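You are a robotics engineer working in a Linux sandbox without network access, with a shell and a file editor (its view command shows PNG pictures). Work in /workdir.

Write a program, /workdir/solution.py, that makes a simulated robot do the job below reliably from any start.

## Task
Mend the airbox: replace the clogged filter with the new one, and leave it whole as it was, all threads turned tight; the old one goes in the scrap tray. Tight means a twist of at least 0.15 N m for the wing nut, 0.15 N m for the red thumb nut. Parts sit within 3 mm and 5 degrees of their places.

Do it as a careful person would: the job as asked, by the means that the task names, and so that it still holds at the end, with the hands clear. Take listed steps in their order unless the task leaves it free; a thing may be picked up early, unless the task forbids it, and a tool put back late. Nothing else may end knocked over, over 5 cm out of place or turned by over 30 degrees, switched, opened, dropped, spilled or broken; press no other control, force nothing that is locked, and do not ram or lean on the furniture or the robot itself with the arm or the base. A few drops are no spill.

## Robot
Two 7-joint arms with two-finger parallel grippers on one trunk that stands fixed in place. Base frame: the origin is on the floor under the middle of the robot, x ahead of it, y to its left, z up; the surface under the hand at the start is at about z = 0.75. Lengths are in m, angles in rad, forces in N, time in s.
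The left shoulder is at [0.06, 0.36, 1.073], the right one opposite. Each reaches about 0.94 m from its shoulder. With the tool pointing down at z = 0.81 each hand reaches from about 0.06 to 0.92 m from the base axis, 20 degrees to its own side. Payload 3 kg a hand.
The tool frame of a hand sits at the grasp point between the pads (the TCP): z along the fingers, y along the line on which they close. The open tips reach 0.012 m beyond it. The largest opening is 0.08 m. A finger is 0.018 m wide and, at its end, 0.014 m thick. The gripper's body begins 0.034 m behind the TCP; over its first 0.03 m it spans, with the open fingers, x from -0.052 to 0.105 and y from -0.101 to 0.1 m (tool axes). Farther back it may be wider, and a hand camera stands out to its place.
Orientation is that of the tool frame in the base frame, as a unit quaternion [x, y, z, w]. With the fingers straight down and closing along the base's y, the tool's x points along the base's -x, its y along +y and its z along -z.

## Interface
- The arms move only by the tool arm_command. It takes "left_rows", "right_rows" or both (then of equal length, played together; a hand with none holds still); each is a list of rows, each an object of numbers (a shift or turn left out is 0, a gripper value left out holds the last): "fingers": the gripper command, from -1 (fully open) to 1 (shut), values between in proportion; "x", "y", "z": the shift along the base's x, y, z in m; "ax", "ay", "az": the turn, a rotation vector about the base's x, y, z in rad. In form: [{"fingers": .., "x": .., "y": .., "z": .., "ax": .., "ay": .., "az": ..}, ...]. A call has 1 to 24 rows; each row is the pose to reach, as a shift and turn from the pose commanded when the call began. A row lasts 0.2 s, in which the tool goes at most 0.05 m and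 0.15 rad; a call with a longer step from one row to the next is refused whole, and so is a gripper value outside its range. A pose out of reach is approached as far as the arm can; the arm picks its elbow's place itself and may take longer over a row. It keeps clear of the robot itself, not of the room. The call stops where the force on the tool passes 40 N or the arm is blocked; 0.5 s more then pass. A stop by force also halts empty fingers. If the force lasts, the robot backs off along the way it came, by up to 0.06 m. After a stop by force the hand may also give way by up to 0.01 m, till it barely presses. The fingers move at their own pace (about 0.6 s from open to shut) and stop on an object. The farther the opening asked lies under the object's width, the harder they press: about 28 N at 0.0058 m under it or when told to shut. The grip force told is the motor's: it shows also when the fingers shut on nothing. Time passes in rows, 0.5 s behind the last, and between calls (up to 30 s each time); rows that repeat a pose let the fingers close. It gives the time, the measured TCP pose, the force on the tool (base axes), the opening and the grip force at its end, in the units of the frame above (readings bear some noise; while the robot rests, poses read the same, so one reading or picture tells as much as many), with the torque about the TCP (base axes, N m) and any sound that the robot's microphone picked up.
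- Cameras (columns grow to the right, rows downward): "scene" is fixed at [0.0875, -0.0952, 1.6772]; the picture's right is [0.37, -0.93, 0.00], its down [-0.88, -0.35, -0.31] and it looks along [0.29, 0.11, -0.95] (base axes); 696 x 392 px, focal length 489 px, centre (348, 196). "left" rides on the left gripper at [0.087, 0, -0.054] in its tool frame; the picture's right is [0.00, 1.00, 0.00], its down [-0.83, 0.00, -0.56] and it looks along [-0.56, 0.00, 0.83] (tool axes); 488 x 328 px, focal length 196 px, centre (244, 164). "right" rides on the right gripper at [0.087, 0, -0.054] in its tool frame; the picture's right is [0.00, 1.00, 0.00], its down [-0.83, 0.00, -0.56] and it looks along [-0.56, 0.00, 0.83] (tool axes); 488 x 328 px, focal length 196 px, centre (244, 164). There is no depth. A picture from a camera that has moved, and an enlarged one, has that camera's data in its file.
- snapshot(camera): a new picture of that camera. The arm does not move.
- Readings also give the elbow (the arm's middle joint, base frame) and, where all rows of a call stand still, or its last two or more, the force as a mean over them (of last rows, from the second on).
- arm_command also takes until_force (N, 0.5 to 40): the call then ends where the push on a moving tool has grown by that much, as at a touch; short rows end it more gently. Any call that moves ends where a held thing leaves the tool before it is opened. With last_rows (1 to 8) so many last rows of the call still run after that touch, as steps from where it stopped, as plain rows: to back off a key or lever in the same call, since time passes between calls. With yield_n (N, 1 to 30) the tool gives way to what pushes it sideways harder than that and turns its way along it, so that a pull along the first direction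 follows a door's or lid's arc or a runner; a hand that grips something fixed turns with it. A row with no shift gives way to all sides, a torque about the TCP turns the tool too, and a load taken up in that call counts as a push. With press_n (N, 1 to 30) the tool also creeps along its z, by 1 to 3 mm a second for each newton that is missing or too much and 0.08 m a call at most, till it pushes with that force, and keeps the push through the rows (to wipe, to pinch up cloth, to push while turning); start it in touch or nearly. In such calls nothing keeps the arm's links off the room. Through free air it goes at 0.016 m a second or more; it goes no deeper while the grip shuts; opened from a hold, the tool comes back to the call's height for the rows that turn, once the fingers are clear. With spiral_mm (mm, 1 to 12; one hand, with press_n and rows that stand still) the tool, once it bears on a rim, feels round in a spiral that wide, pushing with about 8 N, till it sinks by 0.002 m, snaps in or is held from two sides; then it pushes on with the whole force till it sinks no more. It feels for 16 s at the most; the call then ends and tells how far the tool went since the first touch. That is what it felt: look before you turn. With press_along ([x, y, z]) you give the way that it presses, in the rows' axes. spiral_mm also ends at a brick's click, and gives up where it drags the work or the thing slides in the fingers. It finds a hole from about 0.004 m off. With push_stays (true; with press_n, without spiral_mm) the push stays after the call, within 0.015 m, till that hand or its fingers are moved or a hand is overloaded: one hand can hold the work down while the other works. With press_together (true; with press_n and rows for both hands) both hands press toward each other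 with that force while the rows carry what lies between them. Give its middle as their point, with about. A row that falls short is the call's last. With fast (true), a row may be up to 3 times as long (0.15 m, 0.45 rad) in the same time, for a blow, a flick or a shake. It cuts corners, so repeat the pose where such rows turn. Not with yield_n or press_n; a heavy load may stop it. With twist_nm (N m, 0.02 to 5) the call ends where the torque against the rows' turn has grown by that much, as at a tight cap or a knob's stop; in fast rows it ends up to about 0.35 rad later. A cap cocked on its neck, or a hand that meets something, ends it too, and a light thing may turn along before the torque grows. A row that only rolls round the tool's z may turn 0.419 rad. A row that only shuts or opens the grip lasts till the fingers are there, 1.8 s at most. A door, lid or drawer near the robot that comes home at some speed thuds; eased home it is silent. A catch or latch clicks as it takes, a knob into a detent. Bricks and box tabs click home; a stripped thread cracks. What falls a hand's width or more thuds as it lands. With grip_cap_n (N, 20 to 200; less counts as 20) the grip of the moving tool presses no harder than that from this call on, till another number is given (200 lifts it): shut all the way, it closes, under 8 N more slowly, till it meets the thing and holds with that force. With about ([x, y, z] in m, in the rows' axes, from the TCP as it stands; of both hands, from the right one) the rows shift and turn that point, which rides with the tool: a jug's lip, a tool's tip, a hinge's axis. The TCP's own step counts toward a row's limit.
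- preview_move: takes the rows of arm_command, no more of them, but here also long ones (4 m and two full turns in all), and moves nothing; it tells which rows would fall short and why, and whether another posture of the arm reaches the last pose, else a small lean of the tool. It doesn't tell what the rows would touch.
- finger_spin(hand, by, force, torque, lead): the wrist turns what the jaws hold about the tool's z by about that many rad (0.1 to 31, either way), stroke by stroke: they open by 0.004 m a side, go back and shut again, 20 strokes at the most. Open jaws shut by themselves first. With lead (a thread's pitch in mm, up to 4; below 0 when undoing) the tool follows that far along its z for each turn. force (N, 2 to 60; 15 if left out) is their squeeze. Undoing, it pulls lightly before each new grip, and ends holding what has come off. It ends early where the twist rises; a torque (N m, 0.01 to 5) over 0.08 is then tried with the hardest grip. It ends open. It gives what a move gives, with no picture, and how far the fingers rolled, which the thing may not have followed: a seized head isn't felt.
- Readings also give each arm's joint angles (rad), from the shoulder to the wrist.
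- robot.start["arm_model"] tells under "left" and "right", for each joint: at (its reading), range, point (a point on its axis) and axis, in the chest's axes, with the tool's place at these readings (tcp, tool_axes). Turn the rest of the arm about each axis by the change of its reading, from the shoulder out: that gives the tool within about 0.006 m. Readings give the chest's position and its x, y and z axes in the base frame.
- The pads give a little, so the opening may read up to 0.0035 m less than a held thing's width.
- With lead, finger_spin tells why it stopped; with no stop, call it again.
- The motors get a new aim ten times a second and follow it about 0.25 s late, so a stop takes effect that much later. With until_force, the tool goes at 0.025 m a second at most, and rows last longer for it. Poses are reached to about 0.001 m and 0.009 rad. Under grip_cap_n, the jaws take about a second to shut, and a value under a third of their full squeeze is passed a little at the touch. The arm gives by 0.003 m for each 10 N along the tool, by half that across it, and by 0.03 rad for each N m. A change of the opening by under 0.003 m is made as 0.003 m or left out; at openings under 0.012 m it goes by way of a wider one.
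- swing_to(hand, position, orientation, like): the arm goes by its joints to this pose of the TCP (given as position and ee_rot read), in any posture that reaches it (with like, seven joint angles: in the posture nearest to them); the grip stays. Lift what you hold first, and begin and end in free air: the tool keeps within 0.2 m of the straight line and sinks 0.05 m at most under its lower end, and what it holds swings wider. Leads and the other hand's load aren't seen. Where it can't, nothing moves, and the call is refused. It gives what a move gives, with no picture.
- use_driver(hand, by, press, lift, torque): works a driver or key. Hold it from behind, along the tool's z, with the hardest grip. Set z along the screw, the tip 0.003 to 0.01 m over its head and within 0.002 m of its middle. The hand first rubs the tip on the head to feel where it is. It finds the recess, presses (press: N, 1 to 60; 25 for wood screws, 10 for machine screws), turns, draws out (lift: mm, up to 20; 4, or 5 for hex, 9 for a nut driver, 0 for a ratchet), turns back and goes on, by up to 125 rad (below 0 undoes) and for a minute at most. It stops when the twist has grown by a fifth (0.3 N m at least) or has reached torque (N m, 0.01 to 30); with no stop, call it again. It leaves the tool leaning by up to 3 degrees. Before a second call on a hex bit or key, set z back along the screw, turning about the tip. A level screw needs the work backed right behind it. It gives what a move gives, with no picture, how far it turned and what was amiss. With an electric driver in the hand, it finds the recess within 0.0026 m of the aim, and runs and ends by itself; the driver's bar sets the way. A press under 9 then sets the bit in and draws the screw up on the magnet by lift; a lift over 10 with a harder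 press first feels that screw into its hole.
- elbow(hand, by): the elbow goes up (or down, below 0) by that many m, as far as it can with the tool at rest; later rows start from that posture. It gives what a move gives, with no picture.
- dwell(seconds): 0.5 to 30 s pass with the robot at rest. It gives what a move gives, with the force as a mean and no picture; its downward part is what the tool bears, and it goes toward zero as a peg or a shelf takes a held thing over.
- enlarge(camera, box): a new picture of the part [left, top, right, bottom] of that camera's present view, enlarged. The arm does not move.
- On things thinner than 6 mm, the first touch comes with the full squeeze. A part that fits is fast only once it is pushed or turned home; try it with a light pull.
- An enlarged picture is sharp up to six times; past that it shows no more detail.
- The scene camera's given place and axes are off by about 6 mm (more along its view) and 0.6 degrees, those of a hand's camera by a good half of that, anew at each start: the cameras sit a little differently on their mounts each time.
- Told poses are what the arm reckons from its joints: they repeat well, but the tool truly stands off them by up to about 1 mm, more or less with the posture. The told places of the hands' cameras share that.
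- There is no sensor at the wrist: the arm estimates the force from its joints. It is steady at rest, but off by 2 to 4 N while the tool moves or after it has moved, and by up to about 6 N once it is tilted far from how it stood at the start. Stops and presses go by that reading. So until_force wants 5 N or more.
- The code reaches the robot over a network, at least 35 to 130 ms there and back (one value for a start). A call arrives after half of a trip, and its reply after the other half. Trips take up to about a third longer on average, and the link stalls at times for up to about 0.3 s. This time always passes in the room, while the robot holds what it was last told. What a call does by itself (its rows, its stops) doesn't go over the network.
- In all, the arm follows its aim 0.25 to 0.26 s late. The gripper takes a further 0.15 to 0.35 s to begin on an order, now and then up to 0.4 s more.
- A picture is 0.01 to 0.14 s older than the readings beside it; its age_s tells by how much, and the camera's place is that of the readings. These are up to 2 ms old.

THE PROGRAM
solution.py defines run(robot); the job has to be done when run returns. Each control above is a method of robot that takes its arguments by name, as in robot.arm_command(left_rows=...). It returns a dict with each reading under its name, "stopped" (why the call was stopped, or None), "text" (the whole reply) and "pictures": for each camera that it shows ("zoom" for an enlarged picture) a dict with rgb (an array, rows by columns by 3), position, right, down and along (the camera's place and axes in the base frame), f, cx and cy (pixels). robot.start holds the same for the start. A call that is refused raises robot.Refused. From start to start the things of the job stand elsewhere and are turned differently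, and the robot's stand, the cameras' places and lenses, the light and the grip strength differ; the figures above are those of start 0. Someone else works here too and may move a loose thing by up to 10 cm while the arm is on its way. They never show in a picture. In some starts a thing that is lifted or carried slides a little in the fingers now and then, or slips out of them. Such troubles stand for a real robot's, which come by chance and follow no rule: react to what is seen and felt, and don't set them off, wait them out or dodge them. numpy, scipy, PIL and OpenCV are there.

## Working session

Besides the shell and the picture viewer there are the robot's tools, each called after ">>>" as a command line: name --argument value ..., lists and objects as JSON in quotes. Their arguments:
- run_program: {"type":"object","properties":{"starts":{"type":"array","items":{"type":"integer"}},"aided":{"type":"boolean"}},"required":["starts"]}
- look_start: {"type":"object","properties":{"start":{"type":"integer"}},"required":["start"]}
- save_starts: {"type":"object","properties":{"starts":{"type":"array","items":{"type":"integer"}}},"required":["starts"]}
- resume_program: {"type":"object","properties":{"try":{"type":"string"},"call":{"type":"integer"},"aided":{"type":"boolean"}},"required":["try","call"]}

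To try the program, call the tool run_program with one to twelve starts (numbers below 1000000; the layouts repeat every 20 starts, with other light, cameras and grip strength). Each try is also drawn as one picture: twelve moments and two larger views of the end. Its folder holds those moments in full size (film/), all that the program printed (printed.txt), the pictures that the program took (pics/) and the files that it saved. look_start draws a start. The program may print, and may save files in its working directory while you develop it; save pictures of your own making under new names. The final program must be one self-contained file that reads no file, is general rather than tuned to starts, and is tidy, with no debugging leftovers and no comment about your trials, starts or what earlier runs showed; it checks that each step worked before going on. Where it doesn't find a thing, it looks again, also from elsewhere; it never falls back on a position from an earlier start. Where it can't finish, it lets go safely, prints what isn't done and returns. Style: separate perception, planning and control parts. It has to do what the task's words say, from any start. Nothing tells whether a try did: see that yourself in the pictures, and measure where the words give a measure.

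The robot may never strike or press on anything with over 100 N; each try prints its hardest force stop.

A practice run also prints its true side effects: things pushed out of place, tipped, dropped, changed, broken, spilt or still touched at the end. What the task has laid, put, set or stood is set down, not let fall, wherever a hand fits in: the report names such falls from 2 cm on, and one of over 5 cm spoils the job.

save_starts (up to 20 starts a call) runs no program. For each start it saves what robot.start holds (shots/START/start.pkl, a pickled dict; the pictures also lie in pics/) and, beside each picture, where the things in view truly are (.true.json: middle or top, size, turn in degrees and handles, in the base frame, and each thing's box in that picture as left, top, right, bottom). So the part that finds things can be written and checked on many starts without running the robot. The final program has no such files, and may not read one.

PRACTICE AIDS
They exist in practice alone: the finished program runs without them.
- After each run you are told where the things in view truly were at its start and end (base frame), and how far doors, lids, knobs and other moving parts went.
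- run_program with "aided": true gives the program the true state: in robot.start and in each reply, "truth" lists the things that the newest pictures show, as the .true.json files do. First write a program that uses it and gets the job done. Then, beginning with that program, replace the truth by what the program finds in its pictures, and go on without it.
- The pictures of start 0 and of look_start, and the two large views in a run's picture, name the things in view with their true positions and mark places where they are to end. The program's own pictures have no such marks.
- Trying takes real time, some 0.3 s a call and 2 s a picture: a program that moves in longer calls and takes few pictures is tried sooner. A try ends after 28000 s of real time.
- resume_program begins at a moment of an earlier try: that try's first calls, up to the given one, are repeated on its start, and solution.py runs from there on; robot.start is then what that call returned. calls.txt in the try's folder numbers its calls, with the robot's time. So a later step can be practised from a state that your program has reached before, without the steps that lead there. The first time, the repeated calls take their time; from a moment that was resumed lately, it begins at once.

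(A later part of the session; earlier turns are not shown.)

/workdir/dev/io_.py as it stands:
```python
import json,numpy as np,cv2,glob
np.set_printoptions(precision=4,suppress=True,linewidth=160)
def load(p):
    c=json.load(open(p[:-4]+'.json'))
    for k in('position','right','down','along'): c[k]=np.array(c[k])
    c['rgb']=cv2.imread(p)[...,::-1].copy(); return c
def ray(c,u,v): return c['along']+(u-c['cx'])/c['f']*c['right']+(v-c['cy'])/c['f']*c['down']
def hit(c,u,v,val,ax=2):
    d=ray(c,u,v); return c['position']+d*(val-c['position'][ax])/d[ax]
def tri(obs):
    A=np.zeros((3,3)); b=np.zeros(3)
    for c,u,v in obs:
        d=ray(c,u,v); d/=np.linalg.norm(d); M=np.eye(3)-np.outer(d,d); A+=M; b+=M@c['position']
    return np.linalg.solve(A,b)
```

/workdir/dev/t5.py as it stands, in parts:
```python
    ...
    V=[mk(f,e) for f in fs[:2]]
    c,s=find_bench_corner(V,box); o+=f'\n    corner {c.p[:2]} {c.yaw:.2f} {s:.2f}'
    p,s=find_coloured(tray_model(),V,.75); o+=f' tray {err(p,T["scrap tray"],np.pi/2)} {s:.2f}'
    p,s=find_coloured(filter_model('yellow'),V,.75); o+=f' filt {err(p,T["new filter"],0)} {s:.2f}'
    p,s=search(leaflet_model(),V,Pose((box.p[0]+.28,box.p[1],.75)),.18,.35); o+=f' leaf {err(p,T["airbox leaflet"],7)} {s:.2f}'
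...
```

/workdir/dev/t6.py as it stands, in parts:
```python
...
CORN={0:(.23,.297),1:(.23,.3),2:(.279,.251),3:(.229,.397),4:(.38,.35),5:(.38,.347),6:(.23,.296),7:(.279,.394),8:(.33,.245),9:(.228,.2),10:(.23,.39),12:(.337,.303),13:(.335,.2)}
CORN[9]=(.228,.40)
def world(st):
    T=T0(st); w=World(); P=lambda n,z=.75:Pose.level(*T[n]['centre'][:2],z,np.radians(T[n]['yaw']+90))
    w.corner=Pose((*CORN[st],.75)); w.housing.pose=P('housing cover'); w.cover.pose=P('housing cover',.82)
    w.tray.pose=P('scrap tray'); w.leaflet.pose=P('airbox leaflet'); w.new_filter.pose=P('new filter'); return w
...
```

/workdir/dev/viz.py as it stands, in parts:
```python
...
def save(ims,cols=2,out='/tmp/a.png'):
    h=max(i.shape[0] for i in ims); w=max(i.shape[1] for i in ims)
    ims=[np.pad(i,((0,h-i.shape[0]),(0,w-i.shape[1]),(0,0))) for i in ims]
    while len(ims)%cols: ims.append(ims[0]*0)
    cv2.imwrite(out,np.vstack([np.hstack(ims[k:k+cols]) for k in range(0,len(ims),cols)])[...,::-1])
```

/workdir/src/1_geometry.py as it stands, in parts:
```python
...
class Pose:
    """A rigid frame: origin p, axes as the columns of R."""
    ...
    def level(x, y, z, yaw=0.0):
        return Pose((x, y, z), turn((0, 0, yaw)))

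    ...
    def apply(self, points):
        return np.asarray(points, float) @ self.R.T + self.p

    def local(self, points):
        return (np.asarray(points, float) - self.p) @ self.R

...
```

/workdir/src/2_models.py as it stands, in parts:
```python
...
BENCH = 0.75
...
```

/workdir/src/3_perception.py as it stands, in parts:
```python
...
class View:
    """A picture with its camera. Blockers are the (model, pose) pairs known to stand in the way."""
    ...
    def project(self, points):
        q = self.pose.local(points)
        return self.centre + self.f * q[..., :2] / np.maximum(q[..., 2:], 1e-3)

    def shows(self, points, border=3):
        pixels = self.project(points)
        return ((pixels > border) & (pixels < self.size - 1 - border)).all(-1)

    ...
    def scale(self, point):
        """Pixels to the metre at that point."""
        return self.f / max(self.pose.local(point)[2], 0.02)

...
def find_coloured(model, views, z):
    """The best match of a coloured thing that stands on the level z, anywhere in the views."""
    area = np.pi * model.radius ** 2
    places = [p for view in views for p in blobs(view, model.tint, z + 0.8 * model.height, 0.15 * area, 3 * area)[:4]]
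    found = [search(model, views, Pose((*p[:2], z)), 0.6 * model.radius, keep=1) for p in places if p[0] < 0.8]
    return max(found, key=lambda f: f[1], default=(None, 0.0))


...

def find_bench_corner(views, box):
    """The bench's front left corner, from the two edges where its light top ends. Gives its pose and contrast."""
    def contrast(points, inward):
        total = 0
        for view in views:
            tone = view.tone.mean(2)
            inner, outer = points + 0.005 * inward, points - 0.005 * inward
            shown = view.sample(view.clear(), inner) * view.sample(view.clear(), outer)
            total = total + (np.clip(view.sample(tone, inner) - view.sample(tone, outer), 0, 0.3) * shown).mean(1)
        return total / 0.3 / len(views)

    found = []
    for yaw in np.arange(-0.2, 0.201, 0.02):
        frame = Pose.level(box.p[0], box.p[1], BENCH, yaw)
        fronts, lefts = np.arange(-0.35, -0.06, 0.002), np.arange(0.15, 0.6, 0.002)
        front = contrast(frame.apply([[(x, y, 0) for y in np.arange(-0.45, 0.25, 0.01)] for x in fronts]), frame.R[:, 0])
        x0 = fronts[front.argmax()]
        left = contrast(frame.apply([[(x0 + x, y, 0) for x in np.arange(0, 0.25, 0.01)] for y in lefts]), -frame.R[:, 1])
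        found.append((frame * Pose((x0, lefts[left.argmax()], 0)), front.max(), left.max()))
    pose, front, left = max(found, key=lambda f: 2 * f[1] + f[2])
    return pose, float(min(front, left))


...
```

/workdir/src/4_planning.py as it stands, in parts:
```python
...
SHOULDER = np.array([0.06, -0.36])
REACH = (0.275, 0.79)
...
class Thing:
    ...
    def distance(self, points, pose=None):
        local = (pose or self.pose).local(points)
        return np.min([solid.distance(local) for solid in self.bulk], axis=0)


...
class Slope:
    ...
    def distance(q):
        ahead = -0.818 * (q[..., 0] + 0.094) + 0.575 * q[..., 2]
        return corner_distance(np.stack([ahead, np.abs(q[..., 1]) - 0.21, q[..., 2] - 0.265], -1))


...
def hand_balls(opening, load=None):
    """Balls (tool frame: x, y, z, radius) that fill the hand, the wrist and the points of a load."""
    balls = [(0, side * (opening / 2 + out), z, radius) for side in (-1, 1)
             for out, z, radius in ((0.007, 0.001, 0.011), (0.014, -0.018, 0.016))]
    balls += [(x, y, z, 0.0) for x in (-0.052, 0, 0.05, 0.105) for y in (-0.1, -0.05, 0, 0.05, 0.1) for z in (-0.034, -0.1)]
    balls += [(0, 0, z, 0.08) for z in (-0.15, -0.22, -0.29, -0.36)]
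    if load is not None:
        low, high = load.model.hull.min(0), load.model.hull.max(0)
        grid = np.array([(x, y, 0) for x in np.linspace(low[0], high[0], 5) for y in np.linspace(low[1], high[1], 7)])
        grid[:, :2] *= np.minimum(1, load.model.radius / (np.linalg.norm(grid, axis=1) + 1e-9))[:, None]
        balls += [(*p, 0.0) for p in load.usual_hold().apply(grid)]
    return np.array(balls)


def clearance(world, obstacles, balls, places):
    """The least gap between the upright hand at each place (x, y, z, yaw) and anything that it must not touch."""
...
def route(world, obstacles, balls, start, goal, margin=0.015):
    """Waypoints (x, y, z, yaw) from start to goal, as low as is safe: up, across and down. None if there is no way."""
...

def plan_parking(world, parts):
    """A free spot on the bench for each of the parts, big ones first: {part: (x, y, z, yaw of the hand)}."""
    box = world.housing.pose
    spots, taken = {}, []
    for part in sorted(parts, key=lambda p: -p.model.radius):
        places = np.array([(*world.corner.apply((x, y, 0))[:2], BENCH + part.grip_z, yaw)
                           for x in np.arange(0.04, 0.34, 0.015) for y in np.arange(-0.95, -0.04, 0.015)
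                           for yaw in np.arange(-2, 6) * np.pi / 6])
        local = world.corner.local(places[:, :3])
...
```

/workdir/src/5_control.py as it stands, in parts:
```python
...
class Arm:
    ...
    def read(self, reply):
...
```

View /tmp/a.png

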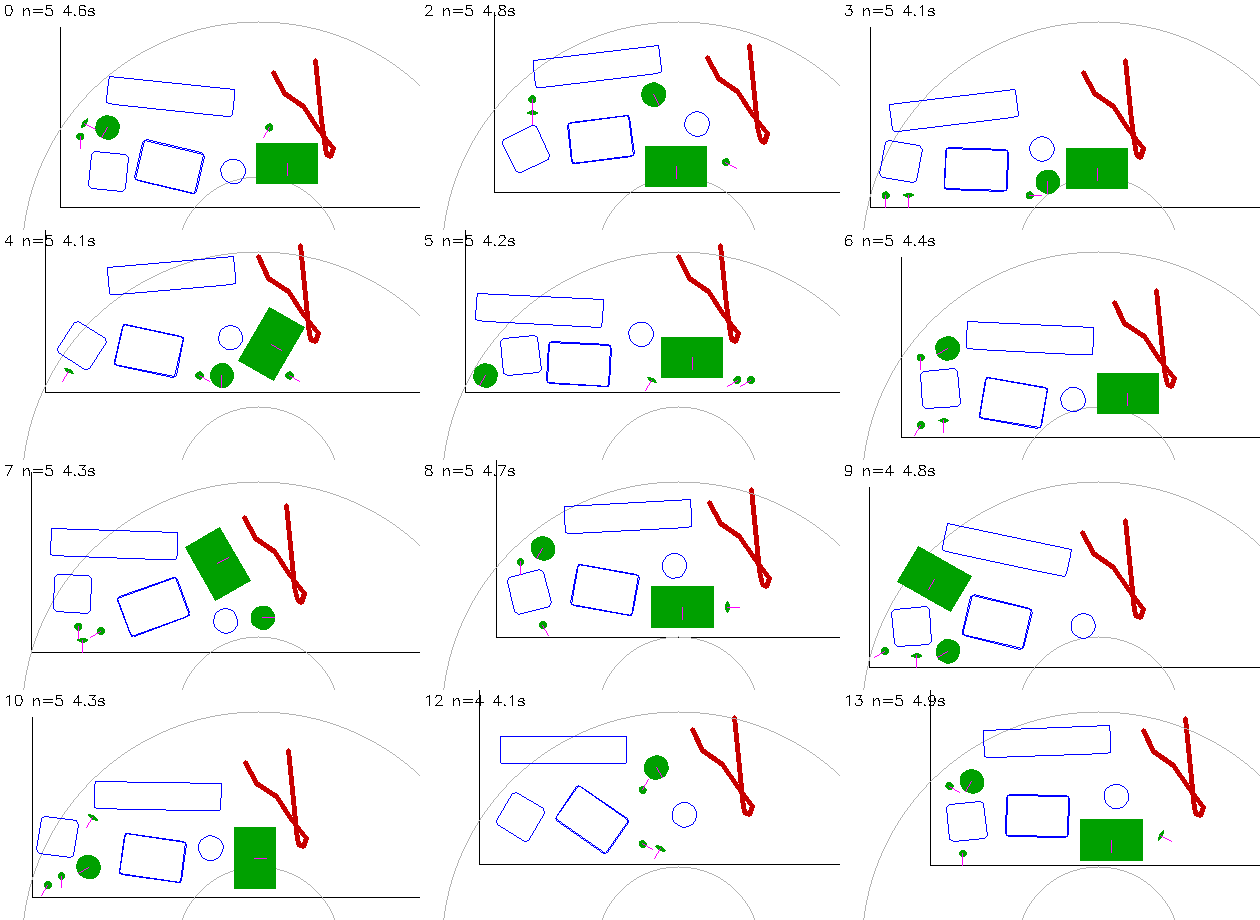

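View /tmp/b.png

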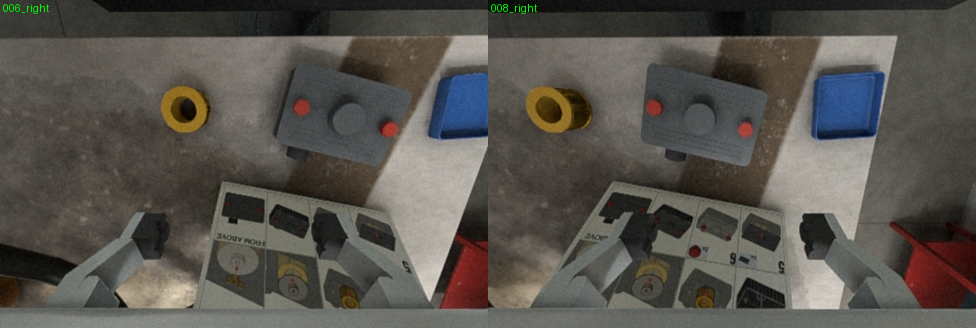

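```bash
cd /workdir; cat > dev/t7.py <<'E'
from bundle import *; import pickle
ims=[]
for st in range(20):
    s=pickle.load(open(f'shots/{st}/start.pkl','rb')); v=View(s['pictures']['scene'])
    for h in('left','right'):
        T=Pose(s[h+'_position'],Rotation.from_quat(s[h+'_ee_rot']).as_matrix())
        c=T.apply((0,0,-.1)); u=v.project(c); r=int(.19*v.scale(c))
        if v.shows(T.apply([(0,0,0),(0,0,-.15)])).all() and np.linalg.norm(v.pose.p[:2]-c[:2])>.45:
            M=np.array([[170/r,0,170-u[0]*170/r],[0,170/r,170-u[1]*170/r]]); im=cv2.warpAffine(v.rgb,M,(340,340),flags=cv2.INTER_CUBIC)
            for z in(-.034,-.064):
                q=v.project(T.apply([(-.052,-.1,z),(.105,-.1,z),(.105,.1,z),(-.052,.1,z)])); cv2.polylines(im,[(q@M[:,:2].T+M[:,2]).astype(np.int32)],1,(0,255,0))
            ims.append(im)
print(len(ims)); save(ims[:8],4)
E
python3 dev/t7.py
```

```text
21
```

View /tmp/a.png

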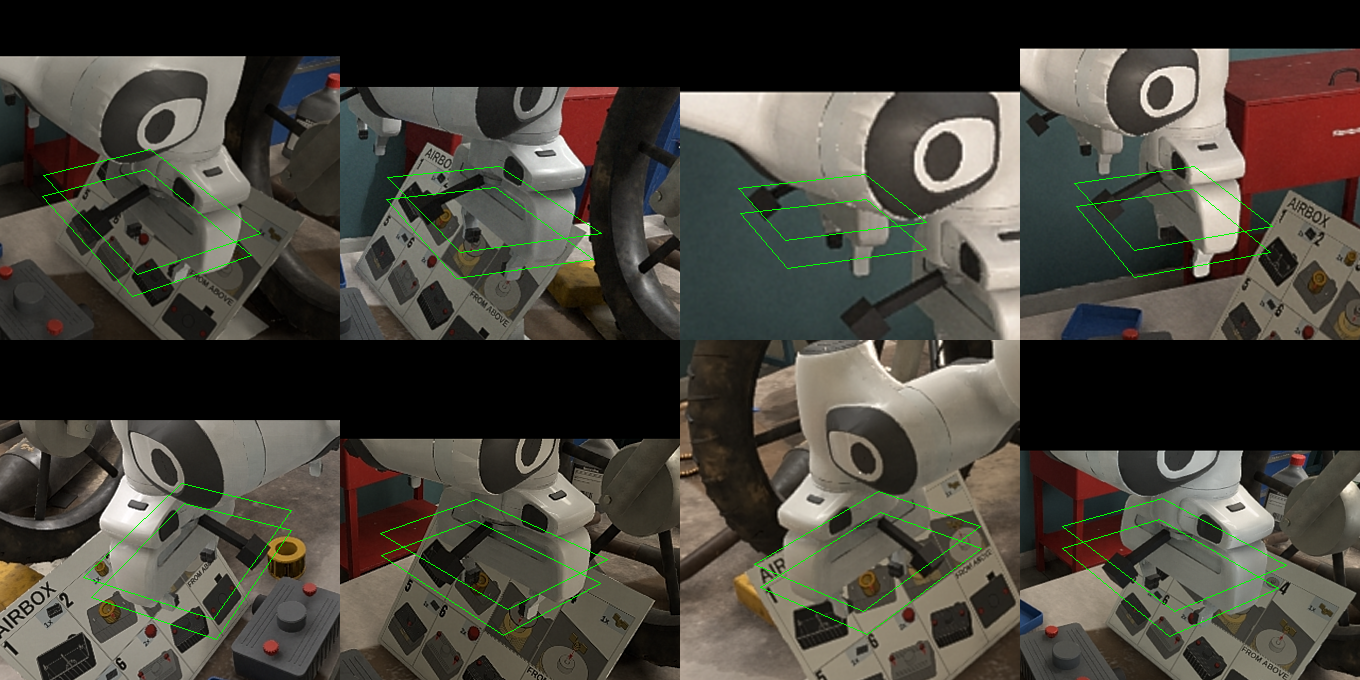

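```bash
cd /workdir; python3 - <<'E'
s=open('src/4_planning.py').read()
s=s.replace('''    balls += [(x, y, z, 0.0) for x in (-0.052, 0, 0.05, 0.105) for y in (-0.1, -0.05, 0, 0.05, 0.1) for z in (-0.034, -0.1)]
    balls += [(0, 0, z, 0.08) for z in (-0.15, -0.22, -0.29, -0.36)]
''','''    body = [(x, y) for x in (-0.052, 0, 0.04) for y in (-0.1, -0.05, 0, 0.05, 0.1)] + [(0.105, -0.022), (0.105, 0.022), (0.07, 0)]
    balls += [(x, y, z, 0.0) for x, y in body for z in (-0.034, -0.085)]
    balls += [(0, 0, z, radius) for z, radius in ((-0.14, 0.085), (-0.2, 0.07), (-0.26, 0.075), (-0.33, 0.075))]
''')
a=s.index('def plan_parking')
s=s[:a]+'''def parking_places(world, part):
    """Hand places (x, y, z, yaw) that would set the part on the bench within reach, and its gap to the bench's edges."""
    places = np.array([(x, y, part.grip_z, yaw) for x in np.arange(0.035, 0.38, 0.012) for y in np.arange(-0.9, -0.03, 0.012)
                       for yaw in np.arange(-2, 6, 0.5 if part is world.cover else 1) * np.pi / 6])
    c, s = np.abs(np.cos(places[:, 3])), np.abs(np.sin(places[:, 3]))
    half_x, half_y = np.abs(part.model.hull[:, :2]).max(0)
    edge_gap = np.minimum(places[:, 0] - np.minimum(c * half_x + s * half_y, part.model.radius),
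                          -places[:, 1] - np.minimum(s * half_x + c * half_y, part.model.radius))
    places = np.c_[world.corner.apply(places[:, :3]), places[:, 3] + world.corner.yaw]
    radius = np.linalg.norm(places[:, :2] - SHOULDER, axis=1)
    keep = (edge_gap > -0.005) & (radius > REACH[0] + 0.012) & (radius < REACH[1] - 0.04)
    return places[keep], edge_gap[keep]


def plan_parking(world, parts, reserved=()):
    """A free spot on the bench for each of the parts, big ones first: {part: (x, y, z, yaw of the hand)}."""
    box = world.housing.pose
    spots, taken = {}, list(reserved)
    for part in sorted(parts, key=lambda p: -p.model.radius):
        places, edge_gap = parking_places(world, part)
        obstacles = world.obstacles(but=part) + taken
        middle_gap = np.min([thing.distance(places[:, :3] - (0, 0, part.grip_z), pose) for thing, pose in obstacles], axis=0)
        keep = middle_gap > np.abs(part.model.hull[:, :2]).max(0).min() + 0.006
        places, edge_gap = places[keep], edge_gap[keep]
        balls = hand_balls(part.ready, part)
        gap = clearance(world, obstacles, balls, places)
        for rise in (0.11, 0.055):
            gap[gap > 0] = np.minimum(gap[gap > 0], clearance(world, obstacles, balls, places[gap > 0] + (0, 0, rise, 0)))
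        wanted_edge_gap = 0.02 if part is world.cover else 0.11 - part.model.radius
        cost = (0.4 * np.linalg.norm(places[:, :2] - box.p[:2], axis=1) + 0.015 * np.abs(places[:, 3])
                + 400 * np.maximum(0.035 - gap, 0) ** 2 + 40 * np.maximum(wanted_edge_gap - edge_gap, 0) ** 2)
        for k in [k for k in np.argsort(cost) if gap[k] > 0.006][:120:6]:
            over = places[k] + (0, 0, 0.11, 0)
            if route(world, obstacles, balls, (*box.p[:2], over[2], box.yaw), over):
                spots[part] = places[k]
                taken.append((part, Pose.level(*places[k, :2], BENCH, places[k, 3])))
                break
    return spots


'''
open('src/4_planning.py','w').write(s)
s=open('src/3_perception.py').read()
s=s.replace('''def find_bench_corner(views, box):
    """The bench's front left corner, from the two edges where its light top ends. Gives its pose and contrast."""''','''def find_bench_corner(views, box, tray):
    """The bench's front left corner, from the edges where its light top ends: before the box and left of the tray.

    Gives its pose and the weaker edge's contrast.
    """''')
s=s.replace('''        fronts, lefts = np.arange(-0.35, -0.06, 0.002), np.arange(0.15, 0.6, 0.002)
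''','''        fronts = np.arange(-0.35, -0.06, 0.002)
        lefts = max(frame.local(tray.p)[1], 0.05) + np.arange(0.04, 0.35, 0.002)
''')
open('src/3_perception.py','w').write(s)
s=open('dev/t5.py').read()
s=s.replace("    c,s=find_bench_corner(V,box); o+=f'\\n    corner {c.p[:2]} {c.yaw:.2f} {s:.2f}'\n","")
s=s.replace("    p,s=find_coloured(filter","    c,s=find_bench_corner(V,box,p); o+=f'\\n    corner {c.p[:2]} {c.yaw:.2f} {s:.2f}'\n    p,s=find_coloured(filter")
open('dev/t5.py','w').write(s)
E
python3 dev/t5.py runs/011_start{9,3,7} | grep corner; sed -i 's/CORN\[9\]=(.228,.40)/CORN[9]=(.228,.35)/' dev/t6.py; python3 dev/t6.py
```

```text
    corner [0.2276 0.3535] -0.00 0.43 filt  -0.5  -0.2 0.91 leaf  -2.8  -0.7  0.2 0.72 2.5s
    corner [0.2288 0.3969] -0.00 0.48 filt   0.5  -0.3 0.92 leaf  -0.1   2.6 -0.2 0.67 2.5s
    corner [0.2791 0.3953] -0.00 0.48 filt  -0.2   0.3 0.92 leaf  -0.2  -3.0  0.1 0.69 2.5s
```

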